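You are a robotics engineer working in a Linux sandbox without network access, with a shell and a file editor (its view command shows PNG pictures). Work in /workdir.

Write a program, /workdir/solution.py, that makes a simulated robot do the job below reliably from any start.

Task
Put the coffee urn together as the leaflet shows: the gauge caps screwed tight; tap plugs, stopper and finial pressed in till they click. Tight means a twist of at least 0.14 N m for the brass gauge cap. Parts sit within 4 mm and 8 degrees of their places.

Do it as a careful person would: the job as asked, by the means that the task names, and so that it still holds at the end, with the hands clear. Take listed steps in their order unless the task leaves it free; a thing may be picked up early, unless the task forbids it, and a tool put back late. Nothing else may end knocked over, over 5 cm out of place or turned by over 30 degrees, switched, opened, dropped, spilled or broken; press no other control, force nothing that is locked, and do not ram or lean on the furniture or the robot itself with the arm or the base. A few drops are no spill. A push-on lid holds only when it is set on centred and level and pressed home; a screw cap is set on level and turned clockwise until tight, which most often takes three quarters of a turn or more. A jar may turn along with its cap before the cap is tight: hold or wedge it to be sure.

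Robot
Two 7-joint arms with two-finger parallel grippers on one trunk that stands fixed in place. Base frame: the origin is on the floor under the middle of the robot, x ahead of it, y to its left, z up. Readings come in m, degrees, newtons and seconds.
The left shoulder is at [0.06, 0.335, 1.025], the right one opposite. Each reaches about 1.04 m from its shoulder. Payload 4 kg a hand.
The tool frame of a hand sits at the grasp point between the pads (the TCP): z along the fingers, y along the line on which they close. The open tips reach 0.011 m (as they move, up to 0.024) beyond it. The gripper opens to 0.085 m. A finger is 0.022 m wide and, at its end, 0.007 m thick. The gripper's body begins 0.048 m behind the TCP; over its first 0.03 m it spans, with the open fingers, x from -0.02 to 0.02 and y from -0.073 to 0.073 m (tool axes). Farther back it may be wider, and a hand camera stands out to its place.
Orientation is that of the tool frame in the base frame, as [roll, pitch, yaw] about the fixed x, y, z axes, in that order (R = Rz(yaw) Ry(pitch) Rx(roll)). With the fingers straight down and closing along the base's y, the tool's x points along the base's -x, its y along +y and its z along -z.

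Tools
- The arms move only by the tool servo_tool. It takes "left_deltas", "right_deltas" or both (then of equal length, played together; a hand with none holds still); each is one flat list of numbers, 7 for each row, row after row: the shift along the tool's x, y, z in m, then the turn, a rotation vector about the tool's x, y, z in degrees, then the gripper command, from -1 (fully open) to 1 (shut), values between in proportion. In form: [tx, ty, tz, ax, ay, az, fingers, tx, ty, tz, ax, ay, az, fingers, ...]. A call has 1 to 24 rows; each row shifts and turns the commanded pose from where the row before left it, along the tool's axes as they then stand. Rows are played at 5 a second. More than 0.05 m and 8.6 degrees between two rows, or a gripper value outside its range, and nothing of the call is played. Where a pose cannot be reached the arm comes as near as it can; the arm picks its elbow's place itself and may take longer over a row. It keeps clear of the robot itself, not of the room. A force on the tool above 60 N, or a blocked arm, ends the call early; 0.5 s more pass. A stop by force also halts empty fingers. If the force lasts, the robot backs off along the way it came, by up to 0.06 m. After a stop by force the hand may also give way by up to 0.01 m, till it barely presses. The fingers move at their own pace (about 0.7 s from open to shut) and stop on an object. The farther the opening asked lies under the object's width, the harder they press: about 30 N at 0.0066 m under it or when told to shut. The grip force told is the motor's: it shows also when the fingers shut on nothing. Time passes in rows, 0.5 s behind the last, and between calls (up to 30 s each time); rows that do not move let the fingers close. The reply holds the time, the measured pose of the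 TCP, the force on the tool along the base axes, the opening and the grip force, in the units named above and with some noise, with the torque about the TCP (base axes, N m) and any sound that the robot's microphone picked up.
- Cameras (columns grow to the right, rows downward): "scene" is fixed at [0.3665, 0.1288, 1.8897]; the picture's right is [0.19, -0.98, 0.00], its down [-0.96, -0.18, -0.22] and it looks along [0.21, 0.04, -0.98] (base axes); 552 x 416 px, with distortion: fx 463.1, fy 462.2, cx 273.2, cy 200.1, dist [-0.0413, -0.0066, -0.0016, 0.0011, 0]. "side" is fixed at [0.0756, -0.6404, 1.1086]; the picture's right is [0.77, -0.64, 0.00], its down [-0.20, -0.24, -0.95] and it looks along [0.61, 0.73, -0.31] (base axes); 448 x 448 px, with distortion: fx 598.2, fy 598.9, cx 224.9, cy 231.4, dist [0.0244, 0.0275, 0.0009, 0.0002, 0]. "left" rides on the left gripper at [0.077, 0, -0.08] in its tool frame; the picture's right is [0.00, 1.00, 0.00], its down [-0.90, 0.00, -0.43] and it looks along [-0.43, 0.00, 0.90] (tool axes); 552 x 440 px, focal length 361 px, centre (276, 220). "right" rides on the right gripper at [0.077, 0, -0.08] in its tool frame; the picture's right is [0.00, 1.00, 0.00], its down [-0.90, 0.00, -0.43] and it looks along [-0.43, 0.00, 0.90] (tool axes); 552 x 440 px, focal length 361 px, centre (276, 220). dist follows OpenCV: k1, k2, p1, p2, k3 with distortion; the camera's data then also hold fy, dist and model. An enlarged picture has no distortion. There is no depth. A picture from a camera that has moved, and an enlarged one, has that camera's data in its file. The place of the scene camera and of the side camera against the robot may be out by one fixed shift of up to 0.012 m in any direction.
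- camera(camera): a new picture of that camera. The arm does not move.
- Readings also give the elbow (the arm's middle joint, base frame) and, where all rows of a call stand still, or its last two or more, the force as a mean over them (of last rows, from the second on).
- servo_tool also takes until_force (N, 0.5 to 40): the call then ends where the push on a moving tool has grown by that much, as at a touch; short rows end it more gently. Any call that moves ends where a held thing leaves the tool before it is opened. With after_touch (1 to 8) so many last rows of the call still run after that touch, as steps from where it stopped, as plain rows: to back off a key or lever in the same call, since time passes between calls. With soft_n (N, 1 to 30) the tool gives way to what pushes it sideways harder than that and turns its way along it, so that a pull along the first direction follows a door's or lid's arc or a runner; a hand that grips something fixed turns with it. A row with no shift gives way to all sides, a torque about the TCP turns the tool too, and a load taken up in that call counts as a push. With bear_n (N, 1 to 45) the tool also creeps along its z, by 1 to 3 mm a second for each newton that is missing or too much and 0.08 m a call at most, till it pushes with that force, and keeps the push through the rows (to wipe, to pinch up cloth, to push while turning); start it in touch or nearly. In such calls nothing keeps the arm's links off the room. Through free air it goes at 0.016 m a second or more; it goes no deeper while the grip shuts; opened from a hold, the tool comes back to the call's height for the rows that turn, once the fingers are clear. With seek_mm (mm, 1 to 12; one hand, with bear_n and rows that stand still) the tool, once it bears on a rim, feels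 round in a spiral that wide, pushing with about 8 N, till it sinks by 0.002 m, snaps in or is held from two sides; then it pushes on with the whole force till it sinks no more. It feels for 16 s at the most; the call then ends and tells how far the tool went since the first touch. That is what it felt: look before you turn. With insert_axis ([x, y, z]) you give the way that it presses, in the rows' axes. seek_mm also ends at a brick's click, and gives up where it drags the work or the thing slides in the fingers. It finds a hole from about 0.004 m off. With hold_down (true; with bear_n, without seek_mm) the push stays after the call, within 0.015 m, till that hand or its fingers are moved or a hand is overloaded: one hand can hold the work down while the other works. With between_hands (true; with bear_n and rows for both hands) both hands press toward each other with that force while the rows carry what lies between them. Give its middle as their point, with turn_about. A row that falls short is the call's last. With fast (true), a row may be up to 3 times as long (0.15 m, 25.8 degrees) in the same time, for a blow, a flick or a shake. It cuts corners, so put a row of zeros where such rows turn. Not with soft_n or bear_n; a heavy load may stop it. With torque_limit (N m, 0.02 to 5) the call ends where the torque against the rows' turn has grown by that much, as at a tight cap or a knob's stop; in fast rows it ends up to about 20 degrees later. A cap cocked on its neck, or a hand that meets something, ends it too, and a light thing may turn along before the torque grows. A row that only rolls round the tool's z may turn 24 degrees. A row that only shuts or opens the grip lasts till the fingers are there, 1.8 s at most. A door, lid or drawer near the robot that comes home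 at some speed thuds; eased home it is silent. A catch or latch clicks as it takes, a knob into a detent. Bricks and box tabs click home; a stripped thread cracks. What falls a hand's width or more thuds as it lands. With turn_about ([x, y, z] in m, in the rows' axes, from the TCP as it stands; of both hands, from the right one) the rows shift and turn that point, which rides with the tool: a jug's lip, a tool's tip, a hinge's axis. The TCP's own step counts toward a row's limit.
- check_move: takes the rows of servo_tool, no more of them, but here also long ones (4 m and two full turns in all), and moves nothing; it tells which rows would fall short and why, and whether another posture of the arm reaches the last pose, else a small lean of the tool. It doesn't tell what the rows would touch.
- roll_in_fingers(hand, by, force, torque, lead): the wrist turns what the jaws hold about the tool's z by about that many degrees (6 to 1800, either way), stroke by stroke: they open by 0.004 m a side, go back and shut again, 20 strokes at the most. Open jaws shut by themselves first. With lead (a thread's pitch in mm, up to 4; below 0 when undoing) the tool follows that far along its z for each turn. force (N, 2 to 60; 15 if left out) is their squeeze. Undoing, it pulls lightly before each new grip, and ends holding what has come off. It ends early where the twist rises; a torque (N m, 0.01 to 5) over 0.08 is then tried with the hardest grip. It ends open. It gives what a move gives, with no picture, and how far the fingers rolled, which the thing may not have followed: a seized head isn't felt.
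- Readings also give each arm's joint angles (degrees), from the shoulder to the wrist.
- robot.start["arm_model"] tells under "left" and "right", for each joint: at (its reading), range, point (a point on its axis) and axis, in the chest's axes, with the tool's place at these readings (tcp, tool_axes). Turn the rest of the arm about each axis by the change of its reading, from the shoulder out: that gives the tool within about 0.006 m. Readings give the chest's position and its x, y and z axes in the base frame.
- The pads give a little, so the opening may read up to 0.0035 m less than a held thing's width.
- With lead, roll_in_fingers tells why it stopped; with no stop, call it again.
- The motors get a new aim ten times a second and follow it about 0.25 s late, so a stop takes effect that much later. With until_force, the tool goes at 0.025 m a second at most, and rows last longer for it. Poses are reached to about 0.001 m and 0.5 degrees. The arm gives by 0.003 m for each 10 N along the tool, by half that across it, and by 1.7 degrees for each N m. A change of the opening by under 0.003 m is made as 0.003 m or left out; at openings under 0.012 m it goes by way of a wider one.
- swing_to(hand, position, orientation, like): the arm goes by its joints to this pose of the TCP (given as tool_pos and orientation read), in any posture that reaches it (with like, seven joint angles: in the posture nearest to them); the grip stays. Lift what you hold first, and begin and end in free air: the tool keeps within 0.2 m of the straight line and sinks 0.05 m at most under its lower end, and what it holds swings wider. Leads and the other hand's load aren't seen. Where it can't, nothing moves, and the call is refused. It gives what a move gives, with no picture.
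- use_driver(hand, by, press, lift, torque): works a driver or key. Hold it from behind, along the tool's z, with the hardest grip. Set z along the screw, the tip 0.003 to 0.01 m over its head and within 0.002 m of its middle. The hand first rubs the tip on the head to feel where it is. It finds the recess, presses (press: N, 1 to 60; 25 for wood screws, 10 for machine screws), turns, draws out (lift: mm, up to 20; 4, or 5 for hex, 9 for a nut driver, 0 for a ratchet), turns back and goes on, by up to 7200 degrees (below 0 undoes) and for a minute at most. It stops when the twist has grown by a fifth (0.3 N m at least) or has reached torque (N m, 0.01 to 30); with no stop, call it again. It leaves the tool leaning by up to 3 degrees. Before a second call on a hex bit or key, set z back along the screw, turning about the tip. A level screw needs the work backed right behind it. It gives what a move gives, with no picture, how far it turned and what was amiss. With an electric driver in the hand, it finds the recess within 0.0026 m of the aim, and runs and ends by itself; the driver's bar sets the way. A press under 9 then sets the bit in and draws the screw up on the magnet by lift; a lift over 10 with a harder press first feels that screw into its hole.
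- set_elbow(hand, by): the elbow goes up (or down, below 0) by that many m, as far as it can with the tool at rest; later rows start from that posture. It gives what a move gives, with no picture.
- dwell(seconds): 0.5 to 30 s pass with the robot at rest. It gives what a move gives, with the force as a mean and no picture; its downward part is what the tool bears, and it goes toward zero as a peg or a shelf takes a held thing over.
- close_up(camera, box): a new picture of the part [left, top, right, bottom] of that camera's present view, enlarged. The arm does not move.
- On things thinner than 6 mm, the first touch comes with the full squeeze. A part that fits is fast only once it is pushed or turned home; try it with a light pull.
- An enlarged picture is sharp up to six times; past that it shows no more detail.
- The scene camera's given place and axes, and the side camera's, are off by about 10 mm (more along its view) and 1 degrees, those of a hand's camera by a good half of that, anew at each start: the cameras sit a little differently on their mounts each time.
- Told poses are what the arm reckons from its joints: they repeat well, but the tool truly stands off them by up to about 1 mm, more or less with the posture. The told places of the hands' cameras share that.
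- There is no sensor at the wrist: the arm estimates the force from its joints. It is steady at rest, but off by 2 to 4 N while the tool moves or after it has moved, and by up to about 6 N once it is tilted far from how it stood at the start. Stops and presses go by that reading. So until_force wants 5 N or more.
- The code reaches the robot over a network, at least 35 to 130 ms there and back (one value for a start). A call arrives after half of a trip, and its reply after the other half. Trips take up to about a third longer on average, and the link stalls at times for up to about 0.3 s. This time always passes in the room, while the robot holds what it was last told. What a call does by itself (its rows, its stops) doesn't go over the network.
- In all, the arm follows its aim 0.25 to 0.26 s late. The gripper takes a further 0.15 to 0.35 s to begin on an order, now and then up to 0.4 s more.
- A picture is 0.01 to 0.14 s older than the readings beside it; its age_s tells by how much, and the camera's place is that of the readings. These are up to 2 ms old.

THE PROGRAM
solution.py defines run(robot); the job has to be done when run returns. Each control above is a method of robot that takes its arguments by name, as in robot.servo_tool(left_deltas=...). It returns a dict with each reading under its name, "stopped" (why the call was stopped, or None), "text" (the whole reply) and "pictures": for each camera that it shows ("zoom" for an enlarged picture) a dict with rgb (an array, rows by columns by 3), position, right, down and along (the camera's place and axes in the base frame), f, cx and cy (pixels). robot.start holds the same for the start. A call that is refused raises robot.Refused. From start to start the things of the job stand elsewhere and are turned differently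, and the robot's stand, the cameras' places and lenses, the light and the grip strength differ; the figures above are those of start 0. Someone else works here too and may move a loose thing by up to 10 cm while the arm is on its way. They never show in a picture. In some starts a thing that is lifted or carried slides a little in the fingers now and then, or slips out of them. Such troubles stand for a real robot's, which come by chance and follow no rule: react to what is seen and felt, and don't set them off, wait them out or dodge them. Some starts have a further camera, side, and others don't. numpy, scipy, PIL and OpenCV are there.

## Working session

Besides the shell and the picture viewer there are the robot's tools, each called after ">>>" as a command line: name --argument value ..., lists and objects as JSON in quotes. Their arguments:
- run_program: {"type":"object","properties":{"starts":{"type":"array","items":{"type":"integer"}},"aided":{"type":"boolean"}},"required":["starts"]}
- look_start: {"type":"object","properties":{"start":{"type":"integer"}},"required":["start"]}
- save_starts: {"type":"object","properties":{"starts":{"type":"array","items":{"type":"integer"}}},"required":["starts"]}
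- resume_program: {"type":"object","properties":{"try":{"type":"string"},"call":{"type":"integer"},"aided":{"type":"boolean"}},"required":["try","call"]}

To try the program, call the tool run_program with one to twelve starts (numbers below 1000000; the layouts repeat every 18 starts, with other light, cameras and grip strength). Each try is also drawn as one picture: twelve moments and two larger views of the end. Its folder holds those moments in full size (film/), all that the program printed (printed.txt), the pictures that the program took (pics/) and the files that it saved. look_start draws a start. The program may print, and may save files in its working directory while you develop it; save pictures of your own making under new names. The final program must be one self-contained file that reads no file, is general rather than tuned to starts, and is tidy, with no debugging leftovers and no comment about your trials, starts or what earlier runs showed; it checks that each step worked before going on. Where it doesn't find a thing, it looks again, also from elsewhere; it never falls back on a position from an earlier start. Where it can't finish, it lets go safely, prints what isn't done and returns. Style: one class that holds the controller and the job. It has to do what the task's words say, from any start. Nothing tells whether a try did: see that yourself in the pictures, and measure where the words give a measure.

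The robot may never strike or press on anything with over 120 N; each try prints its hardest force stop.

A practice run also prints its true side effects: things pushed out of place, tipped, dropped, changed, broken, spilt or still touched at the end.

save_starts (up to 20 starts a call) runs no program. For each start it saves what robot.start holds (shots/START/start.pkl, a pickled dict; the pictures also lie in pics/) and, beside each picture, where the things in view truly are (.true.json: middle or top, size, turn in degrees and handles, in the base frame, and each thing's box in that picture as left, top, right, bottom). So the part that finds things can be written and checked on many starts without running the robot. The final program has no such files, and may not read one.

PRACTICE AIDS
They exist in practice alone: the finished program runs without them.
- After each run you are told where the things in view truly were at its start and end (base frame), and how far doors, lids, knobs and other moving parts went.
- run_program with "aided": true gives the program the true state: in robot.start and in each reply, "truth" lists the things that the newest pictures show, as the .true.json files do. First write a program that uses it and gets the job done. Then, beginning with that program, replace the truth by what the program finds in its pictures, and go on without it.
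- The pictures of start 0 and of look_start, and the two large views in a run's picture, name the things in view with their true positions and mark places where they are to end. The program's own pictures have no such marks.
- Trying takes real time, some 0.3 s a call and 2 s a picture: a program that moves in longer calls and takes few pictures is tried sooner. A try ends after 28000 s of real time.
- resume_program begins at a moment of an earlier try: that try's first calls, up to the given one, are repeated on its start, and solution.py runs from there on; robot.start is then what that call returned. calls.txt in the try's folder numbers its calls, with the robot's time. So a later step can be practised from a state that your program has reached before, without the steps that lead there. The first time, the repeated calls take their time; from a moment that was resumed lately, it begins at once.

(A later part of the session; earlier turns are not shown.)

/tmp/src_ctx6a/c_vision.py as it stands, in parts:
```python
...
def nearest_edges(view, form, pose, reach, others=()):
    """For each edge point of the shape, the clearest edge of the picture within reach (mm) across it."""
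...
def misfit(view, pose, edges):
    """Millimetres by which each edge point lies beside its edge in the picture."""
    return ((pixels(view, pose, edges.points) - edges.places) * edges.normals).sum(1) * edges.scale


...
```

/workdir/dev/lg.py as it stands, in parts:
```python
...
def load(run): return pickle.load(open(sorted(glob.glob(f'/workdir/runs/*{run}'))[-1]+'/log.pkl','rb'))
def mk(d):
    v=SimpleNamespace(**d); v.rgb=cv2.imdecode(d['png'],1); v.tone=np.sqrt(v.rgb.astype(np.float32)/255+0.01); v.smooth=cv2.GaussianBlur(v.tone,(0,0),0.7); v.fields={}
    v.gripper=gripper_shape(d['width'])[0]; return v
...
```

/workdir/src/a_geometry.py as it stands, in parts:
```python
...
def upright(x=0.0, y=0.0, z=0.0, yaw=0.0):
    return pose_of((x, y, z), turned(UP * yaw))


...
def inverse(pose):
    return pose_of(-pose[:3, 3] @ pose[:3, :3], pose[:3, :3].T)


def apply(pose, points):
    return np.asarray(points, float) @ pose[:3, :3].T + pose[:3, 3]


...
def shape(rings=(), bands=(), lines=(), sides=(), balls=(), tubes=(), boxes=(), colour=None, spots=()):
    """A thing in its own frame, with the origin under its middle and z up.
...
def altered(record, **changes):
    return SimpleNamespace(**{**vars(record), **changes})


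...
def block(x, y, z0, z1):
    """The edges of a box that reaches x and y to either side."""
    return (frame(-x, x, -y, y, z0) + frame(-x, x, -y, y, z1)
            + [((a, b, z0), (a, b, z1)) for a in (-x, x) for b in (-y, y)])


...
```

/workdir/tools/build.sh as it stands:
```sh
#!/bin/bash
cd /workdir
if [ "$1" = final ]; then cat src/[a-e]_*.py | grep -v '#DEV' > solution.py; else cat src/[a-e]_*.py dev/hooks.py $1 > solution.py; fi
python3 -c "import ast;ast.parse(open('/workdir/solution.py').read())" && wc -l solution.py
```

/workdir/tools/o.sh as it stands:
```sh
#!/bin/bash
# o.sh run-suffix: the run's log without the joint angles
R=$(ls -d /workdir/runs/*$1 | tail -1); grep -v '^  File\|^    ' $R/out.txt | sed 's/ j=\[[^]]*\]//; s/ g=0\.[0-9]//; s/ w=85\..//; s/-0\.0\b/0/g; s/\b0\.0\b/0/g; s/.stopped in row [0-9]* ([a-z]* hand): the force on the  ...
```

```bash
cd /workdir && tools/build.sh && cp -r src /tmp/src_ctx7a && nproc && free -g
```

```text
1588 solution.py
2
               total        used        free      shared  buff/cache   available
Mem:               3           0           3           0           0           3
Swap:              0           0           0
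```

>>> run_program --starts '[0,15,16,17]' --aided true

```text
start 0: the program ran to its end; ended at 885 s after 502 calls; force stops 0; side effects: none; picture: runs/047_start0/film.png
truly, at the start (base frame, m): inner coffee pot middle [0.769, 0.288, 0.78], turned -90.0 degrees; brass filter basket middle [0.785, 0.478, 0.75], turned -98.0 degrees; water spreader middle [0.597, 0.505, 0.733], turned -81.0 degrees; domed urn lid middle [0.835, -0.137, 0.765], turned -102.0 degrees; urn drip tray middle [0.545, 0.327, 0.73], turned -81.0 degrees; black drip grid middle [0.65, 0.311, 0.734], turned -90.0 degrees; gauge glass middle [0.648, -0.075, 0.777], turned -95.0 degrees; orange gauge seal middle [0.552, -0.048, 0.724], turned -111.0 degrees; gauge glass middle [0.645, -0.122, 0.777], turned -95.0 degrees; orange gauge seal middle [0.546, -0.117, 0.724], turned -94.0 degrees; brass finial middle [0.718, -0.119, 0.738], turned -112.0 degrees; brass gauge cap middle [0.536, -0.157, 0.734], turned -94.0 degrees; blue tap plug middle [0.641, -0.172, 0.748], turned -95.0 degrees; brass gauge cap middle [0.52, -0.212, 0.734], turned -87.0 degrees; red tap plug middle [0.636, -0.228, 0.748], turned -95.0 degrees; black filler stopper middle [0.549, -0.276, 0.734], turned -121.0 degrees
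truly, at the end (base frame, m): inner coffee pot middle [0.717, 0.111, 0.87], turned -107.0 degrees; brass filter basket middle [0.717, 0.112, 0.915], turned -129.0 degrees; water spreader middle [0.717, 0.111, 0.936], turned -112.0 degrees; domed urn lid middle [0.718, 0.11, 0.955], turned -87.0 degrees; urn drip tray middle [0.566, 0.11, 0.734], turned -90.0 degrees; black drip grid middle [0.566, 0.109, 0.742], turned -90.0 degrees; gauge glass middle [0.623, 0.149, 0.875], turned -75.0 degrees; orange gauge seal middle [0.623, 0.15, 0.919], turned -106.0 degrees; gauge glass middle [0.623, 0.07, 0.875], turned -90.0 degrees; orange gauge seal middle [0.623, 0.07, 0.919], turned -105.0 degrees; brass finial middle [0.718, 0.11, 1.009], turned -100.0 degrees; brass gauge cap middle [0.623, 0.15, 0.92], turned -64.0 degrees; blue tap plug middle [0.567, 0.15, 0.831], turned -90.0 degrees; brass gauge cap middle [0.623, 0.07, 0.92], turned -56.0 degrees; red tap plug middle [0.567, 0.07, 0.831], turned -89.0 degrees; black filler stopper middle [0.717, 0.011, 0.908], turned -16.0 degrees
The coffee urn is put together.
spent {'servo_tool': (282, 202), 'swing_to': (13, 12), 'check_move': (62, 15), 'camera': (123, 53), 'close_up': (17, 9), 'roll_in_fingers': (4, 88), 'dwell': (1, 0)} 495 cpu 81

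start 15: the program ran to its end; ended at 951 s after 526 calls; force stops 0; side effects: none; picture: runs/047_start15/film.png
truly, at the start (base frame, m): inner coffee pot middle [0.762, 0.296, 0.78], turned -89.0 degrees; brass filter basket middle [0.718, 0.487, 0.75], turned -88.0 degrees; water spreader middle [0.587, 0.495, 0.733], turned -108.0 degrees; domed urn lid middle [0.851, -0.157, 0.765], turned -94.0 degrees; urn drip tray middle [0.534, 0.289, 0.73], turned -89.0 degrees; black drip grid middle [0.631, 0.282, 0.734], turned -95.0 degrees; gauge glass middle [0.652, -0.136, 0.777], turned -91.0 degrees; orange gauge seal middle [0.559, -0.052, 0.724], turned -97.0 degrees; gauge glass middle [0.652, -0.183, 0.777], turned -91.0 degrees; orange gauge seal middle [0.508, -0.052, 0.724], turned -81.0 degrees; brass finial middle [0.726, -0.089, 0.738], turned -55.0 degrees; brass gauge cap middle [0.608, -0.061, 0.734], turned -73.0 degrees; blue tap plug middle [0.651, -0.233, 0.748], turned -91.0 degrees; brass gauge cap middle [0.589, -0.175, 0.734], turned -110.0 degrees; red tap plug middle [0.65, -0.289, 0.748], turned -91.0 degrees; black filler stopper middle [0.521, -0.273, 0.734], turned -113.0 degrees
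truly, at the end (base frame, m): inner coffee pot middle [0.717, 0.11, 0.87], turned -105.0 degrees; brass filter basket middle [0.717, 0.11, 0.915], turned -118.0 degrees; water spreader middle [0.717, 0.11, 0.936], turned -138.0 degrees; domed urn lid middle [0.717, 0.11, 0.955], turned -77.0 degrees; urn drip tray middle [0.565, 0.111, 0.734], turned -90.0 degrees; black drip grid middle [0.566, 0.112, 0.742], turned -90.0 degrees; gauge glass middle [0.623, 0.069, 0.875], turned -75.0 degrees; orange gauge seal middle [0.623, 0.15, 0.919], turned -121.0 degrees; gauge glass middle [0.622, 0.15, 0.875], turned -60.0 degrees; orange gauge seal middle [0.623, 0.07, 0.919], turned -75.0 degrees; brass finial middle [0.717, 0.11, 1.009], turned -44.0 degrees; brass gauge cap middle [0.623, 0.07, 0.92], turned -59.0 degrees; blue tap plug middle [0.567, 0.15, 0.831], turned -90.0 degrees; brass gauge cap middle [0.623, 0.15, 0.92], turned -96.0 degrees; red tap plug middle [0.567, 0.07, 0.831], turned -90.0 degrees; black filler stopper middle [0.717, 0.011, 0.908], turned -97.0 degrees
Trying again: the glass is not where it was.
Trying again: there is no room to take the glass.
Trying again: the glass is not where it was.
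The coffee urn is put together.
spent {'servo_tool': (287, 201), 'swing_to': (17, 21), 'check_move': (67, 20), 'camera': (128, 54), 'close_up': (23, 13), 'roll_in_fingers': (4, 91)} 732 cpu 286

start 16: the program ran to its end; ended at 874 s after 518 calls; force stops 0; side effects: none; picture: runs/047_start16/film.png
truly, at the start (base frame, m): inner coffee pot middle [0.777, 0.278, 0.78], turned -91.0 degrees; brass filter basket middle [0.712, 0.458, 0.75], turned -118.0 degrees; water spreader middle [0.546, 0.477, 0.733], turned -91.0 degrees; domed urn lid middle [0.886, -0.196, 0.765], turned -122.0 degrees; urn drip tray middle [0.552, 0.32, 0.73], turned -92.0 degrees; black drip grid middle [0.648, 0.277, 0.734], turned -83.0 degrees; gauge glass middle [0.615, -0.112, 0.777], turned -84.0 degrees; orange gauge seal middle [0.563, -0.036, 0.724], turned -108.0 degrees; gauge glass middle [0.619, -0.159, 0.777], turned -84.0 degrees; orange gauge seal middle [0.539, -0.118, 0.724], turned -111.0 degrees; brass finial middle [0.86, -0.037, 0.738], turned -114.0 degrees; brass gauge cap middle [0.647, -0.054, 0.734], turned -90.0 degrees; blue tap plug middle [0.624, -0.209, 0.748], turned -84.0 degrees; brass gauge cap middle [0.541, -0.173, 0.734], turned -74.0 degrees; red tap plug middle [0.63, -0.264, 0.748], turned -84.0 degrees; black filler stopper middle [0.545, -0.24, 0.734], turned -81.0 degrees
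truly, at the end (base frame, m): inner coffee pot middle [0.716, 0.109, 0.87], turned -107.0 degrees; brass filter basket middle [0.716, 0.109, 0.915], turned -149.0 degrees; water spreader middle [0.716, 0.109, 0.936], turned -121.0 degrees; domed urn lid middle [0.718, 0.11, 0.955], turned -107.0 degrees; urn drip tray middle [0.566, 0.11, 0.734], turned -90.0 degrees; black drip grid middle [0.566, 0.111, 0.742], turned -90.0 degrees; gauge glass middle [0.623, 0.149, 0.875], turned -60.0 degrees; orange gauge seal middle [0.623, 0.149, 0.919], turned -105.0 degrees; gauge glass middle [0.622, 0.07, 0.875], turned -75.0 degrees; orange gauge seal middle [0.623, 0.069, 0.919], turned -135.0 degrees; brass finial middle [0.718, 0.11, 1.009], turned -100.0 degrees; brass gauge cap middle [0.623, 0.07, 0.92], turned -74.0 degrees; blue tap plug middle [0.567, 0.15, 0.831], turned -90.0 degrees; brass gauge cap middle [0.623, 0.15, 0.92], turned -59.0 degrees; red tap plug middle [0.567, 0.07, 0.831], turned -91.0 degrees; black filler stopper middle [0.717, 0.011, 0.908], turned 24.0 degrees
Trying again: there is no room to take the blue plug.
Trying again: there is no room to take the blue plug.
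Trying again: there is no room to take the blue plug.
The coffee urn is put together.
spent {'servo_tool': (282, 191), 'swing_to': (15, 14), 'check_move': (66, 15), 'camera': (127, 53), 'close_up': (23, 13), 'roll_in_fingers': (4, 92), 'dwell': (1, 0)} 508 cpu 93

start 17: the program ran to its end; ended at 1012 s after 569 calls; force stops 0; side effects: none; picture: runs/047_start17/film.png
truly, at the start (base frame, m): inner coffee pot middle [0.778, 0.317, 0.78], turned -91.0 degrees; brass filter basket middle [0.716, 0.493, 0.75], turned -61.0 degrees; water spreader middle [0.554, 0.478, 0.733], turned -76.0 degrees; domed urn lid middle [0.843, -0.197, 0.765], turned -110.0 degrees; urn drip tray middle [0.542, 0.325, 0.73], turned -88.0 degrees; black drip grid middle [0.643, 0.31, 0.734], turned -90.0 degrees; gauge glass middle [0.644, -0.06, 0.777], turned -89.0 degrees; orange gauge seal middle [0.596, -0.133, 0.724], turned -88.0 degrees; gauge glass middle [0.645, -0.107, 0.777], turned -89.0 degrees; orange gauge seal middle [0.583, -0.041, 0.724], turned -83.0 degrees; brass finial middle [0.707, -0.066, 0.738], turned -97.0 degrees; brass gauge cap middle [0.551, -0.138, 0.734], turned -97.0 degrees; blue tap plug middle [0.646, -0.157, 0.748], turned -89.0 degrees; brass gauge cap middle [0.561, -0.2, 0.734], turned -113.0 degrees; red tap plug middle [0.647, -0.213, 0.748], turned -89.0 degrees; black filler stopper middle [0.661, -0.293, 0.734], turned -103.0 degrees
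truly, at the end (base frame, m): inner coffee pot middle [0.717, 0.111, 0.87], turned -107.0 degrees; brass filter basket middle [0.717, 0.11, 0.915], turned -107.0 degrees; water spreader middle [0.718, 0.11, 0.936], turned -106.0 degrees; domed urn lid middle [0.718, 0.11, 0.955], turned -95.0 degrees; urn drip tray middle [0.566, 0.109, 0.734], turned -90.0 degrees; black drip grid middle [0.566, 0.108, 0.742], turned -90.0 degrees; gauge glass middle [0.623, 0.15, 0.875], turned -75.0 degrees; orange gauge seal middle [0.623, 0.07, 0.919], turned -30.0 degrees; gauge glass middle [0.623, 0.07, 0.875], turned -71.0 degrees; orange gauge seal middle [0.622, 0.15, 0.919], turned -76.0 degrees; brass finial middle [0.718, 0.11, 1.009], turned -99.0 degrees; brass gauge cap middle [0.623, 0.07, 0.92], turned -81.0 degrees; blue tap plug middle [0.567, 0.15, 0.831], turned -93.0 degrees; brass gauge cap middle [0.623, 0.15, 0.92], turned -83.0 degrees; red tap plug middle [0.567, 0.07, 0.831], turned -93.0 degrees; black filler stopper middle [0.717, 0.011, 0.908], turned -29.0 degrees
Trying again: there is no room to take the glass.
Trying again: the seal is not where it was.
Trying again: the seal got stuck on the end of the glass.
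Trying again: the seal has to be taken anew.
Trying again: there is no room to take the seal.
The coffee urn is put together.
spent {'servo_tool': (313, 213), 'swing_to': (16, 18), 'check_move': (73, 22), 'camera': (136, 57), 'close_up': (27, 16), 'roll_in_fingers': (4, 96)} 698 cpu 231
```

```bash
cd /workdir && python3 tools/s.py 047_start0 047_start15 047_start16 047_start17 | cut -c1-260
```

```text
047_start0
p27 tray l c10 T0 b0.62 g0.60 B0.66 g0.66 g0.71t2 h3.1t3 B0.66 S[-151.2 -0.1 4.8] 0.75
p34 grid l c15 T50 b0.67[-0.3 2.6 1.4] g0.95 <slid [-0.3 -0.0 2.4] 0.25> g0.87 B0.75 g0.58 h1.7
p40 blue plug r c4 T45 b0.39 g0.54 g0.40 B0.67 g0.41 B0.62 h5.3 *snap S[0.2 -0.5 -1.0] 0.45 0.57
p47 red plug r c2 T45 b0.43 g0.52 g0.39 B0.71 g0.34 B0.65 h4.4 *snap S[0.3 -0.3 1.0] 0.43 0.42
p55 glass r c8 T35 b0.58 g0.60 g0.70 B0.69 g0.70 B0.70 h0.3 S[-0.9 0.4 6.0] 0.37 0.22[1.1 -1.5 -5.8]
p62 glass r c8 T35 b0.50 g0.63 g0.72 B0.65 g0.73 B0.67 h-0.8 S[0.3 0.2 0] 0.47 0.27
p69 seal r c12 T30 b0.83 g0.70 g0.66 B0.73 g0.73 B0.75 h0.0[0.3 -0.7 -3.8] S[-0.3 0.2 -1.0] 0.79 0.77
p76 seal r c10 T22 b0.84 g0.66 g0.63 B0.69 g0.61 B0.67 h0.0 S[0.1 0 -1.0] 0.76 0.75
p83 cap r c1 T25 b0.61 g0.60 g0.65 B0.74 g0.62 B0.75 h0.1 S[0.1 0 1.1] 0.71 0.75 B0.76 r920.0 r159.0
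p91 cap r c1 T25 b0.65 g0.62 g0.69 B0.67 g0.64 B0.69 h1.3 S[0 0 0] 0.65 0.69 B0.76 r920.0 r143.0
p99 stopper r c10 T40 b0.65 g0.61 g0.55 B0.74 g0.50 B0.76 h9.1 SEEK h1.1 *snap S[0 0.2 -1.3] 0.69 0.73
p106 pot l c4 T30 b0.63 g0.52 g0.54[0.6 1.6 2.3] g0.54[0.4 0.9 2.6] h-1.9[0.8 1.5 2.5] S[-0.7 -0.1 -1.3] 0.67 0.65
p113 basket l c1 T30 b0.77 g0.66 g0.63 g0.65 h-0.3 S[-1.1 1.3 -0.7] 0.75 0.76
p120 spreader l c8 T20 b0.61 g0.66 g0.75 B0.65 g0.79 B0.59 h0.9 S[-0.4 -1.0 0] 0.53 0.76
p127 lid r c1 T35 b0.56 g0.60 g0.64 g0.63 h-0.2 S[-0.3 0.5 -0.1] 0.71 0.68
p134 finial r c1 T35 b0.61 g0.69 g0.64 B0.69 g0.61 B0.69 h1.0 *snap S[0.7 0.7 -1.1] 0.67 0.58 !! The coffee urn is put together.
047_start15
p28 tray l c11 T0 b0.71 g0.70 B0.70 g0.74t2 g0.78 h-0.5 B0.67 S[-151.5 -0.3 4.9] 0.70
p35 grid l c16 T50 b0.69 g0.94 <slid [0.1 -0.0 2.5] 0.34> g0.88 B0.75 g0.54 h1.2
p41 blue plug r c5 T45 b0.39 g0.45 g0.42 B0.66 g0.30 B0.67 h14.6[2.6 0.4 0.6] SEEK h5.1 *snap S[0.3 -0.1 -1.0] 0.44 0.47
p48 red plug r c1 T45 b0.43 g0.46 g0.37 B0.70 g0.36 h4.4 *snap S[0.4 -0.2 -1.0] 0.44 0.56
p55 glass r c8 T35 b0.47 g0.54 g0.67 B0.73 g0.68 B0.73 h-0.2 S[-1.4 0.4 -2.0] 0.52 0.23
p65 glass l c63 T0 <! lean 0.00 final False w 12 world 0.00> b0.10[57.6 60.6 84.9] !! Trying again: the glass is not where it was. !! Trying again: there is no room to take the glass.
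p70 glass r c8 T35 b0.01[13.3 63.6 5.8] !! Trying again: the glass is not where it was.
p73 glass r c8 T35 b0.55 g0.59 g0.60 B0.66 g0.61 B0.66 h-0.1 S[0.5 -1.6 0] 0.50 0.22
p80 seal r c12 T30 b0.82 g0.72 g0.61 B0.71 g0.63 B0.72 h0.0[-0.8 0.4 -5.1] S[-0.4 0 -1.0] 0.81 0.78
p87 seal r c12 T22 b0.84 g0.63 g0.62 B0.67 g0.62 B0.68 h0.0[-0.3 0.5 -2.7] S[0.4 0.4 1.0] 0.75 0.80
p94 cap r c1 T25 b0.71 g0.68 g0.71 B0.75 g0.70 B0.74 h0.7 S[-0.1 -0.4 0.1] 0.73 0.70 B0.77 r920.0 r143.0
p102 cap r c1 T25 b0.68 g0.65 g0.74 B0.72 g0.70 B0.71 h0.6 S[0.3 0.1 1.9] 0.71 0.68 B0.76 r920.0 r143.0
p110 stopper r c12 T40 b0.70 g0.57 g0.59 B0.75 g0.56 B0.77 h0.7 *snap S[0.1 0.2 -0.4] 0.72 0.74
p117 pot l c4 T30 b0.65 g0.60 g0.52 g0.58 h-0.4 S[0.1 -0.2 -1.2] 0.63 0.61
p124 basket l c1 T30 b0.77 g0.68 g0.67 g0.67 h-0.7 S[-0.3 0.4 -1.4] 0.73 0.77
p131 spreader l c8 T20 b0.60 g0.62 g0.71 B0.69 g0.74 B0.60 h1.4 S[0 0.1 -0.1] 0.45 0.72
p138 lid r c1 T35 b0.53 g0.63 g0.64 g0.66 h-0.3 S[-0.2 -0.2 -0.2] 0.72 0.75
p145 finial r c1 T35 b0.57 g0.67 g0.40t3 B0.66 g0.47t3 B0.68 h2.2t3 *snap S[0.1 0.3 -1.0] 0.69 0.61 !! The coffee urn is put together.
047_start16
p27 tray l c11 T0 b0.69 g0.70 <slid [-0.2 0.8 -1.9] 1.21> B0.70 g0.74 g0.79t2 h-1.1 B0.69 S[-151.3 -0.2 4.5] 0.70
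p34 grid l c14 T50 b0.90 g0.90 g0.90 B0.75 g0.60 h1.1 !! Trying again: there is no room to take the blue plug. !! Trying again: there is no room to take the blue plug. !! Trying again: there is no room to take the blue plug.
p47 blue plug r c8 T45 b0.45 g0.51 g0.34 B0.65 g0.38 B0.62 h4.2 *snap S[0.2 -0.1 -1.0] 0.44 0.59
p54 red plug r c2 T45 b0.43 g0.50 g0.44 B0.69 g0.33 B0.62 h4.0 *snap S[0.1 0.9 -1.0] 0.45 0.61
p61 glass r c8 T35 b0.46 g0.60 g0.71 B0.73 g0.67 B0.70 h-0.7[0.6 0.4 2.4] S[0.7 -0.7 6.0] 0.40 0.26[0 1.0 -5.3]
p68 glass r c8 T35 b0.41 g0.58 g0.61 B0.64 g0.72 B0.66 h-0.2 S[-0.8 -0.5 3.0] 0.55 0.18
p75 seal r c12 T30 b0.75 g0.61 g0.64 B0.72 g0.69 B0.72 h0.0 S[0.5 0 0] 0.82 0.75
p86 seal r c10 T22 b0.84 g0.66 g0.64 B0.68 g0.61 B0.68 h0.0t4 S[0.4 -0.7 1.0] 0.75 0.79
p93 cap r c1 T25 b0.67 g0.64 g0.67 B0.74 g0.64 B0.72 h0.7 S[-0.3 -0.3 0] 0.70 0.67 B0.77 r920.0 r144.0
p101 cap r c2 T25 b0.61 g0.60 g0.65 B0.70 g0.66 B0.71 h1.0 S[-0.1 -0.2 0] 0.70 0.70 B0.79 r920.0 r144.0
p109 stopper r c11 T40 b0.62 g0.56 g0.53 B0.73 g0.52 B0.74 h0.7 *snap S[-0.1 0 -1.2] 0.66 0.73
p116 pot l c4 T30 b0.67 g0.62 g0.57 g0.59 h0.4 S[0 -0.6 0.5] 0.62 0.63
p123 basket l c1 T30 b0.78 g0.70t2 g0.70 g0.71 h0.4 S[-0.3 -0.8 0.3] 0.76 0.76
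p130 spreader l c8 T20 b0.60 g0.67 g0.70 B0.67 g0.76 B0.63 h2.0 S[-0.1 -0.1 1.0] 0.49 0.73
p137 lid r c1 T35 b0.48 g0.61 g0.64 g0.64 h-0.3 S[0.4 -0.2 0] 0.68 0.71
p144 finial r c2 T45 b0.67 g0.70 g0.58 B0.63 g0.61 B0.61 h1.3 *snap S[-0.1 0.7 -0.1] 0.65 0.54 !! The coffee urn is put together.
047_start17
p28 tray l c11 T0 b0.71 g0.67 B0.71 g0.69 g0.72 h-0.3 B0.71 S[-150.8 -0.5 5.1] 0.74
p35 grid l c17 T50 b0.90 g0.94 g0.90 B0.76 g0.45 h0.9
p41 blue plug r c4 T45 b0.41 g0.53 g0.43 B0.68 g0.42 B0.68 h15.4 SEEK h5.3 *snap S[0.9 -0.1 -2.0] 0.43 0.66
p48 red plug r c2 T45 b0.36 g0.51 g0.41 B0.70 g0.37 h5.2 *snap S[0.8 0.7 -1.0] 0.49 0.60
p56 glass r c8 T35 b0.64 g0.61 g0.61 B0.72 g0.59 B0.71 h-0.2 S[0.2 0.3 2.0] 0.45 0.25 !! Trying again: there is no room to take the glass.
p70 glass r c8 T35 b0.53 g0.56 g0.59 B0.64 g0.61 B0.66 h0.0 S[0 -0.6 1.0] 0.50 0.22
p77 seal r c11 T30 b0.84 g0.56 g0.66 B0.73 g0.68 B0.70 h0.0 S[-0.3 -0.3 -0.9] 0.85 0.76
p84 seal r c10 T22 b0.01[3.9 21.5 0.1] !! Trying again: the seal is not where it was. <gone seal 0.00>
p88 seal r c11 T22 b0.82 g0.69 g0.64 B0.68 g0.62 B0.67 h0.0[0 0.1 10.3]t12 <! 18.10 | true-est [-0.1 0.1 4.6] tilt 1> !! Trying again: the seal got stuck on the end of the glass. <! set down 0.00 22.06 | true-est [0.0 0.0 -0.9] tilt 0> !! Trying again: the sea
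p99 seal r c10 T22 b0.84 g0.63 g0.64 B0.68 g0.65 B0.67 h0.0t3 S[0.9 0.1 1.1] 0.71 0.79
p106 cap r c1 T25 b0.66 g0.61 g0.66 B0.72 g0.65 B0.71 h0.6 S[0.1 -0.3 1.2] 0.73 0.77 B0.73 r920.0 r143.0
p114 cap r c1 T25 b0.65 g0.62 g0.66 B0.66 g0.64 B0.65 h0.7 S[0.3 0.1 1.1] 0.70 0.73 B0.76 r920.0 r143.0
p122 stopper r c9 T40 b0.63 g0.58 g0.56 B0.77 g0.55 B0.78 h1.0 *snap S[0 0.6 -0.4] 0.57 0.72
p129 pot l c4 T30 b0.68 g0.50[-1.2 1.9 2.4] <slid [0.2 -1.3 -2.2] 0.96> g0.52 g0.54 h-1.3 S[0.4 0.2 -1.3] 0.65 0.64
p136 basket l c1 T30 b0.76 g0.61 g0.64 g0.65 h-0.1 S[-0.3 -0.3 0.5] 0.76 0.74
p143 spreader l c8 T20 b0.54 g0.60 g0.70 B0.72 g0.72 B0.64 h1.2 S[0.7 0.1 2.0] 0.51 0.72
p150 lid r c1 T35 b0.58 g0.64 g0.68 g0.68 h-0.3 S[0.5 0.3 -0.4] 0.74 0.77
p157 finial r c1 T35 b0.64 g0.60 g0.51 B0.71 g0.57 B0.73 h1.5 *snap S[-0.4 0.6 -1.1] 0.73 0.59 !! The coffee urn is put together.
```

```bash
cd /workdir && tools/o.sh 047_start15 | grep -n 'confirm\|fits\|gone\|Trying\|pick\|before' | cut -c1-260 | head -60
```

```text
15:   confirm grid [631.2 280.5 717.7] 0.00 0.91 0.79 () | true-est [-0.2 1.5 2.3] tilt 0 p6
16:   confirm basket [718.3 486.6 718.8] 0.00 0.74 0.69 () | true-est [-0.3 0.4 0.7] tilt 0 p7
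17:   confirm pot [762.0 295.1 719.1] 0.00 0.52 0.56 () | true-est [0 0.9 0.9] tilt 0 p8
18:   confirm spreader [586.6 494.3 719.6] 0.00 0.57 0.49 () | true-est [0.4 0.7 0.4] tilt 0 p9
19:   confirm tray [533.6 288.3 719.2] 0.00 0.50 0.45 () | true-est [0.4 0.7 0.8] tilt 0 p10
20:   confirm stopper [632.0 49.2 719.4] 0.00 0.35 0.16 () | true-est [-111.0 -322.2 0.6] tilt 0
30:   confirm lid [851.2 -156.7 719.9] 0.00 0.37 0.43 () | true-est [-0.2 -0.3 0.1] tilt 0 p17
31:   confirm rack [648.8 -210.6 719.6] 0.00 0.55 0.51 ()  p18
32:   confirm blue plug [651.2 -232.4 726.6] 0.00 0.54 0.41 () | true-est [-0.2 -0.6 0.4] tilt 0 p19
33:   confirm red plug [650.1 -288.7 726.7] 0.00 0.49 0.45 () | true-est [-0.1 -0.3 0.3] tilt 0 p20
34:   confirm glass [651.7 -182.9 724.6] 0.00 0.18 0.35 () | true-est [0.3 -0.1 0.4] tilt 0 p21
35:   confirm stopper [520.8 -273.2 719.6] 0.00 0.73 0.57 () | true-est [0.2 0.2 0.4] tilt 0 p22
36:   confirm cap [589.4 -174.6 719.7] 0.00 0.75 0.61 (0.36) | true-est [-0.4 -0.4 0.3] tilt 0 p23
37:   confirm cap [608.7 -61.0 719.7] 0.00 0.65 0.63 (0.47) | true-est [-0.7 0 0.3] tilt 0 p24
38:   confirm finial [725.3 -89.2 719.7] 0.00 0.63 0.61 (0.47) | true-est [0.7 0.2 -0.2] tilt 0 p25
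39:   confirm seal [508.5 -51.5 719.7] 0.00 0.50 0.83 () | true-est [-0.5 -0.5 -0.2] tilt 0 p26
40:   confirm seal [558.8 -51.4 719.7] 0.00 0.48 0.83 () | true-est [0.2 -0.6 -0.2] tilt 0
43:   pick tray left 10.51 23 -89.17 180.00
45:   before [0.3 0.5 0.5] 0.71 | true-est [0.2 0.1 0.3] tilt 0
69:   pick grid left 15.62 24 -4.86 130.00
71:   before [0.7 2.5 0.3] 0.69 | true-est [-0.9 -1.0 2.0] tilt 0
95:   pick blue plug right 5.15 43 -1.04 135.00
97:   before [-0.7 -0.5 0] 0.39 | true-est [0.4 0 0.4] tilt 0
122:   pick red plug right 1.41 43 -1.55 135.00
124:   before [-0.4 0.2 0] 0.43 | true-est [0.2 -0.4 0.3] tilt 0
146:   pick glass right 7.84 25 14.00 145.00
148:   before [-0.7 -0.2 0] 0.47 | true-est [1.0 0.1 0.3] tilt 0
173:   fits glass ((0 0 0.16) (0 0 0.16) (90 6 0.18))
174:   confirm glass [893.3 464.5 725.7] 90.00 0.23 0.18 () | true-est [-319.5 -331.3 149.3] tilt 90 p63
175:   fits glass ((0 -1 0.12) (90 6 0.24) (0 -1 0.06))
176:   confirm glass [884.7 400.8 725.6] 90.00 0.15 0.24 () | true-est [-313.6 -253.8 149.4] tilt 90 p64
177:   fits glass ((0 18 0.15) (0 18 0.30) (90 25 0.22))
178:   confirm glass [562.0 93.7 738.1] 0.00 0.30 0.30 () | true-est [61.0 56.3 84.9] tilt 0
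179:   pick glass left 62.62 25 -75.00 180.00
182:   before [3.4 -4.3 0] 0.10 | true-est [57.6 60.6 84.9] tilt 0
183:Trying again: the glass is not where it was.
187:   fits glass ((0 18 0.24) (0 18 0.18) (90 25 0.01))
188:   confirm glass [561.8 138.3 738.1] 0.00 0.28 0.24 () | true-est [61.2 11.7 84.9] tilt 0
189:Trying again: there is no room to take the glass.
192:   fits glass ((0 5 0.20) (0 5 0.25) (0 -1 0.26) (90 31 0.08))
193:   confirm glass [633.7 -200.6 719.2] 0.00 0.27 0.26 () | true-est [18.3 64.6 5.8] tilt 0
194:   pick glass right 7.86 25 15.00 145.00
197:   before [5.0 1.0 0] 0.01 | true-est [13.3 63.6 5.8] tilt 0
198:Trying again: the glass is not where it was.
200:   fits glass ((0 5 0.51) (0 5 0.50) (0 0 0.50) (0 24 0.26) (90 31 0.12))
201:   confirm glass [651.5 -135.6 724.6] 0.00 0.26 0.51 () | true-est [0.5 -0.4 0.4] tilt 0
202:   pick glass right 7.88 25 14.00 145.00
204:   before [0.5 -0.5 0] 0.55 | true-est [0 0.1 0.4] tilt 0
227:   pick seal right 12.41 31.70 30.00 150.00
229:   before [-0.5 -0.9 -0.1] 0.82 | true-est [0.6 0.3 -0.1] tilt 0
257:   pick seal right 11.86 31.70 30.00 158.00
259:   before [-0.7 -0.9 -0.1] 0.84 | true-est [0.2 0.4 -0.1] tilt 0
286:   pick cap right 1.07 40.60 15.00 155.00
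288:   before [-0.6 -1.3 -0.1] 0.71 | true-est [0.2 0.9 0.4] tilt 0
323:   pick cap right 1.01 40.60 30.00 155.00
325:   before [-0.7 -0.6 -0.1] 0.68 | true-est [0 0.6 0.4] tilt 0
359:   pick stopper right 11.60 42.60 60.00 140.00
361:   before [-0.8 0.1 -0.4] 0.70 | true-est [1.0 0 0.8] tilt 0
386:   pick pot left 4.32 22 0.00 150.00
388:   before [-0.1 0.3 0.5] 0.65 | true-est [0.1 0.7 0.4] tilt 0
```

```bash
cd /workdir && tools/o.sh 047_start16 | grep -n 'confirm\|fits\|gone\|Trying\|pick\|before' | cut -c1-260 | head -40; tools/o.sh 047_start17 | grep -n 'confirm\|fits\|gone\|Trying\|pick\|before' | cut -c1-260 | sed -n 15,60p
```

```text
15:   confirm grid [647.9 276.5 719.0] 0.00 0.89 0.78 () | true-est [0.1 0.5 1.0] tilt 0 p6
16:   confirm basket [712.2 457.6 719.6] 0.00 0.77 0.73 () | true-est [-0.2 0.4 -0.1] tilt 0 p7
17:   confirm pot [776.9 277.7 719.5] 0.00 0.51 0.54 () | true-est [0.1 0.3 0.5] tilt 0 p8
18:   confirm spreader [545.6 477.1 720.3] 0.00 0.69 0.50 () | true-est [0.4 -0.1 -0.3] tilt 0 p9
19:   confirm tray [551.9 319.6 719.7] 0.00 0.58 0.55 () | true-est [0.1 0.4 0.3] tilt 0 p10
20:   confirm seal [608.5 719.2 719.8] 0.00 0.29 0.15 () | true-est [-45.5 -755.2 -0.3] tilt 0
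30:   confirm lid [885.0 -196.8 718.5] 0.00 0.45 0.54 () | true-est [1.0 0.8 1.5] tilt 0 p17
31:   confirm rack [618.5 -187.3 718.8] 0.00 0.55 0.58 ()  p18
32:   confirm blue plug [623.3 -208.8 725.9] 0.00 0.49 0.34 () | true-est [0.7 -0.2 1.1] tilt 0 p19
33:   confirm red plug [629.0 -264.6 725.9] 0.00 0.47 0.38 () | true-est [1.0 0.6 1.1] tilt 0 p20
34:   confirm glass [615.1 -160.2 723.9] 0.00 0.34 0.55 () | true-est [3.9 1.2 1.1] tilt 0 p21
35:   confirm stopper [543.6 -240.5 719.3] 0.00 0.69 0.53 () | true-est [1.4 0.5 0.7] tilt 0 p22
36:   confirm cap [539.4 -173.9 719.2] 0.00 0.80 0.49 (0.39) | true-est [1.6 0.9 0.8] tilt 0 p23
37:   confirm cap [645.9 -54.5 719.3] 0.00 0.71 0.65 (0.51) | true-est [1.1 0.5 0.7] tilt 0 p24
38:   confirm finial [857.6 -38.5 719.4] 0.00 0.51 0.54 (0.46) | true-est [2.4 1.5 0.1] tilt 0 p25
39:   confirm seal [562.2 -36.2 719.3] 0.00 0.39 0.79 () | true-est [0.8 0.2 0.2] tilt 0
43:   pick tray left 11.49 23 -91.96 180.00
45:   before [0.1 -0.2 0.4] 0.69 | true-est [0 0.6 -0.1] tilt 0
70:   pick grid left 13.53 24 6.65 130.00
72:   before [0.3 0.5 1.1] 0.90 | true-est [-0.2 -0.1 -0.2] tilt 0
94:Trying again: there is no room to take the blue plug.
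96:   fits blue plug ((0 6 0.33) (0 0 0.45) (0 7 0.32) (0 24 0.33) (102 37 0.19))
97:   confirm blue plug [625.3 -209.7 719.4] 0.00 0.48 0.45 () | true-est [-1.3 0.7 7.6] tilt 0
98:Trying again: there is no room to take the blue plug.
100:   fits blue plug ((0 7 0.34) (0 7 0.12) (0 0 0.40) (0 24 0.24) (102 37 0.12))
101:   confirm blue plug [624.2 -214.4 719.4] 0.00 0.39 0.40 () | true-est [-0.2 5.4 7.6] tilt 0 p44
102:   confirm glass [613.6 -113.3 723.8] 0.00 0.24 0.42 () | true-est [1.4 1.3 1.2] tilt 0
103:Trying again: there is no room to take the blue plug.
105:   fits blue plug ((0 7 0.38) (0 6 0.23) (0 0 0.28) (0 24 0.22) (102 37 0.11))
106:   confirm blue plug [623.3 -211.1 725.9] 0.00 0.45 0.38 () | true-est [0.7 2.1 1.1] tilt 0
107:   pick blue plug right 8.43 43 8.29 135.00
109:   before [0.4 1.4 0] 0.45 | true-est [0.3 0.7 1.1] tilt 0
132:   pick red plug right 1.98 43 4.61 135.00
134:   before [0.2 -0.3 0] 0.43 | true-est [0.9 0.9 1.1] tilt 0
157:   pick glass right 7.85 25 20.69 145.00
159:   before [1.7 2.0 0] 0.46 | true-est [-0.3 -0.7 1.2] tilt 0
182:   pick glass right 7.86 25 20.69 145.00
184:   before [3.6 2.2 0] 0.41 | true-est [1.4 -1.0 1.2] tilt 0
207:   pick seal right 12.36 31.70 30.00 150.00
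209:   before [0.6 0.5 -0.1] 0.75 | true-est [0.2 -0.3 0.3] tilt 0
38:   confirm finial [706.3 -65.5 720.4] 0.00 0.63 0.61 (0.48) | true-est [0.7 -0.5 -0.9] tilt 0 p25
39:   confirm seal [583.3 -40.5 720.4] 0.00 0.51 0.82 () | true-est [-0.3 -0.5 -0.9] tilt 0 p26
40:   confirm seal [596.1 -132.5 720.4] 0.00 0.51 0.84 () | true-est [-0.1 -0.5 -0.9] tilt 0
44:   pick tray left 10.98 23 -87.92 180.00
46:   before [-1.4 -0.3 0] 0.71 | true-est [-0.3 0.6 0.2] tilt 0
70:   pick grid left 16.54 24 -0.17 130.00
72:   before [-1.5 0.9 0.9] 0.90 | true-est [0.3 0.1 -0.5] tilt 0
95:   pick blue plug right 4.18 43 0.59 135.00
97:   before [0.2 -0.6 0] 0.41 | true-est [-0.5 0.5 0.1] tilt 0
122:   pick red plug right 1.50 43 0.65 135.00
124:   before [0.5 -1.3 0] 0.36 | true-est [-0.7 0.7 0] tilt 0
146:   fits glass ((90 24 0.27) (90 24 0.27))
147:   confirm glass [539.4 164.6 744.1] 90.00 0.27 0.27 () | true-est [104.3 -172.6 32.9] tilt 90
148:   pick glass right 7.87 25 31.02 145.00
150:   before [0 -0.4 0] 0.64 | true-est [-0.5 0.3 0] tilt 0
175:   fits glass ((0 17 0.26) (90 23 0.03))
176:   confirm glass [560.5 83.9 737.2] 0.00 0.37 0.26 () | true-est [62.5 66.1 85.8] tilt 0
177:Trying again: there is no room to take the glass.
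179:   fits glass ((0 17 0.16) (90 23 0.27))
180:   confirm glass [539.7 173.7 743.7] 90.00 0.12 0.27 () | true-est [83.1 28.3 131.3] tilt 90 p66
181:   fits glass ((90 23 0.26) (90 23 0.26) (0 0 0.02))
182:   confirm glass [539.6 173.8 743.7] 90.00 0.26 0.26 () | true-est [83.0 28.2 131.3] tilt 90
184:   fits glass ((0 4 0.12) (0 24 0.12) (90 30 0.04) (0 5 0.12))
185:   confirm glass [647.2 -200.5 724.9] 0.00 0.16 0.12 () | true-est [-2.2 93.5 0.1] tilt 0 p69
186:   fits glass ((0 5 0.47) (0 5 0.47) (0 -1 0.46) (0 24 0.27) (90 30 0.12))
187:   confirm glass [646.1 -106.7 725.0] 0.00 0.25 0.47 () | true-est [-1.1 -0.3 0] tilt 0
188:   pick glass right 7.88 25 16.02 145.00
190:   before [0.7 -1.1 0] 0.53 | true-est [-1.8 0.8 0] tilt 0
213:   pick seal right 11.17 31.70 30.00 150.00
215:   before [-0.2 -0.6 -0.1] 0.84 | true-est [-0.1 0.1 -0.8] tilt 0
242:   pick seal right 10.28 31.70 0.00 158.00
244:   before [-5.0 -5.0 0] 0.01 | true-est [3.9 21.5 0.1] tilt 0
245:Trying again: the seal is not where it was.
247:   gone seal 0.00 p87
248:   fits seal ((0 0 0.82) (0 0 0.82) (90 9 0.23))
249:   confirm seal [594.9 -42.9 720.4] 0.00 0.61 0.82 () | true-est [-0.9 -1.1 -0.9] tilt 0
250:   pick seal right 10.60 31.70 0.00 158.00
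252:   before [-0.5 -0.8 -0.1] 0.82 | true-est [-0.4 -0.3 -0.8] tilt 0
280:Trying again: the seal got stuck on the end of the glass. p92
286:Trying again: the seal has to be taken anew.
288:   fits seal ((0 195 0.82) (0 201 0.74) (90 13 0.30) (90 16 0.00) (0 0 0.00))
289:   confirm seal [623.1 150.2 915.5] 0.22 0.56 0.82 () | true-est [-1.1 -0.2 -1.0] tilt 0
290:Trying again: there is no room to take the seal.
297:   fits seal ((0 0 0.80) (0 0 0.80) (90 9 0.34))
298:   confirm seal [561.8 -50.0 720.4] 0.00 0.56 0.80 () | true-est [-1.8 0 -0.9] tilt 0
299:   pick seal right 9.93 31.70 30.00 158.00
```

```bash
cd /workdir && cat tools/pv.py && python3 tools/pv.py 047_start16 15 17 20 c=3 s=1.1
```

```text
"""pv.py run indices... [c=cols s=scale m=0]: montage of logged pictures with the fitted outlines"""
import sys,glob,pickle,cv2,numpy as np
opt=dict(a.split('=') for a in sys.argv[2:] if '=' in a); idx=[a for a in sys.argv[2:] if '=' not in a]
d=sorted(glob.glob(f'/workdir/runs/*{sys.argv[1]}'))[-1]; L=pickle.load(open(d+'/log.pkl','rb')); ks=[]
for a in idx: ks+=list(range(int(a.split(':')[0]),int(a.split(':')[1]))) if ':' in a else [int(a)]
sc=float(opt.get('s',.75)); cols=int(opt.get('c',4)); ims=[]
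for k in ks:
    v=L[k]; im=cv2.resize(cv2.imdecode(v['png'],1),None,fx=sc,fy=sc,interpolation=cv2.INTER_AREA if sc<1 else cv2.INTER_CUBIC); txt=str(v['index'])
    if opt.get('m','1')=='1':
        for kind,pose,q,px in v['marks'][-int(opt.get('n',20)):]:
            for u in px*sc-.5: cv2.circle(im,(int(u[0]*16),int(u[1]*16)),10,(255,0,255) if kind!='urn' else (0,255,0),-1,cv2.LINE_AA,4)
            txt+=f' {kind[:4]}{q:.2f}'
    cv2.putText(im,txt,(2,12),0,0.4,(255,255,0),1); ims.append(im)
h,w=ims[0].shape[:2]; M=np.zeros((h*((len(ims)+cols-1)//cols),w*min(cols,len(ims)),3),np.uint8)
for k,i in enumerate(ims): M[k//cols*h:k//cols*h+i.shape[0],k%cols*w:k%cols*w+i.shape[1]]=i[:h,:w]
cv2.imwrite('/workdir/v/a.png',M[...,::-1])
```

View /workdir/v/a.png

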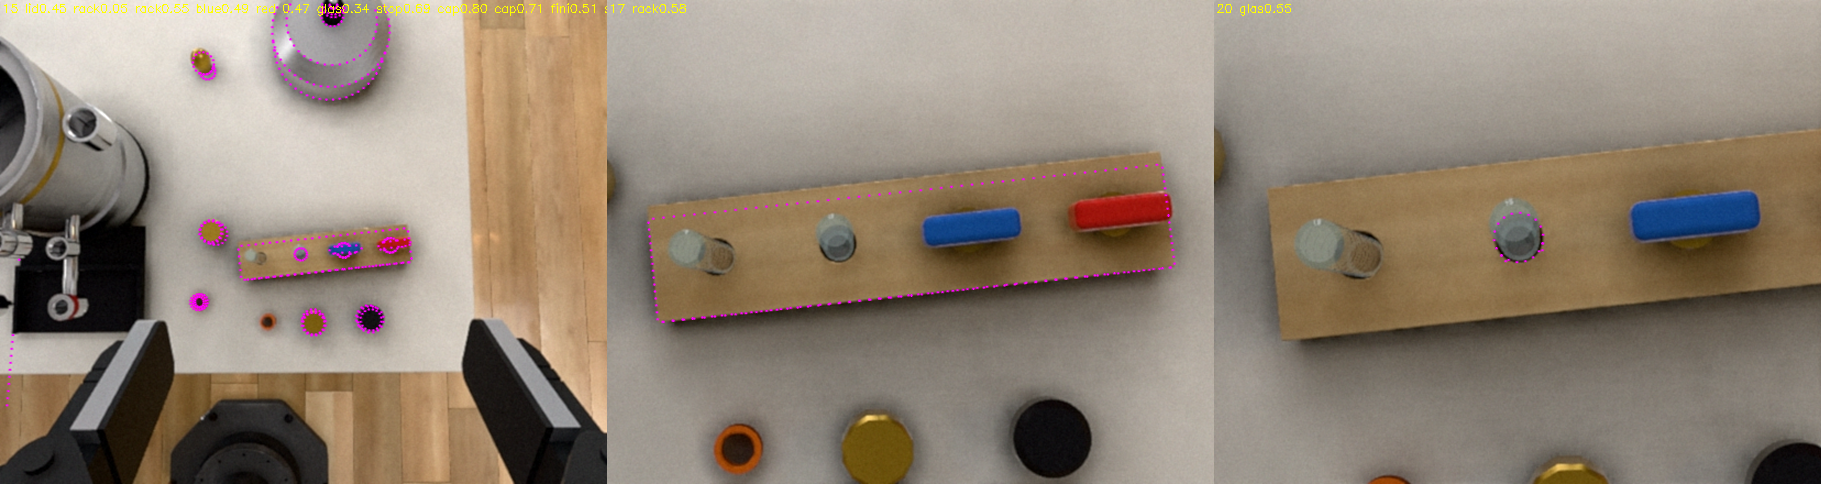

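```bash
cd /workdir && cat > dev/r1.py <<'E'
exec(open('/workdir/dev/lg.py').read())
for run in ['047_start0','047_start15','047_start16','047_start17','045_start10','045_start11']:
    L=load(run)
    d0=[d for d in L if d['marks'] and d['marks'][0][0]=='rack' and d['hand']=='right'][0]
    pose=d0['marks'][0][1]
    ds=[d0]+[d for d in L if d['marks'] and d['marks'][0][0] in('glass','blue plug','red plug') and d['tool'][1,3]<-80 and d['index']>d0['index']+8][:8]
    vs=[mk(d) for d in ds]
    p=np.array([2.,0,0,0,22,100,25])
    def form(p): return shape(lines=block(p[4],p[5],0,p[6]),boxes=[(-p[4],p[4],-p[5],p[5],0,p[6])])
    def P(p): return pose@upright(p[0],p[1],0,p[3])
    for reach in (3,2,1.2,.8):
        E=[nearest_edges(v,form(p),P(p),reach) for v in vs]; p0=p.copy()
        def res(q):
            s=q[4:]/p0[4:]
            return np.concatenate([misfit(v,P(q),altered(e,points=e.points*s)) for v,e in zip(vs,E) if len(e.points)]+[[q[2]]])
        p=least_squares(res,p,loss='cauchy',f_scale=.4).x
    T=P(p); out=[]
    for t in d0['truth']:
        if t['name'] in('gauge glass','blue tap plug','red tap plug'): out.append(apply(inverse(T),np.array(t['centre'])*1000)[:2])
    print(run,len(vs),p,T[2,3],*out)
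E
python3 dev/r1.py
```

```text
047_start0 8 [ 2.2 -0.2  0.  -0.1 22.4 99.8 25.2] 719.6987986008852 [-0.6 74.7] [ 0.2 27.6] [  0.2 -22.5] [ -0.2 -78.8]
047_start15 9 [ 2.1 -0.4 -0.  -0.1 22.4 99.8 25. ] 719.6314015835075 [-0.3 75. ] [ 0.6 28. ] [  0.5 -22. ] [  0.6 -78. ]
047_start16 9 [  2.9  -0.2   0.   -0.1  22.6 100.1  25.1] 718.8487733929264 [ 1.  75.6] [ 0.4 28.4] [  0.5 -21.9] [  1.  -77.2]
047_start17 9 [  2.4  -0.4   0.   -0.1  22.4 100.   24.6] 719.9246556069086 [-0.7 75.1] [-0.4 28. ] [ -0.3 -22. ] [ -0.2 -78. ]
045_start10 9 [  3.6  -0.3   0.    0.2  22.8 100.3  24.4] 718.7940365761824 [ 2.3 74.8] [ 1.7 27.8] [  1.4 -22.5] [  1.  -77.8]
045_start11 9 [  2.4  -0.2  -0.   -0.   22.5 100.1  24.8] 719.5365824159352 [-0.1 75.2] [-0.6 28.1] [  0.2 -22. ] [ -0.7 -77.2]
```

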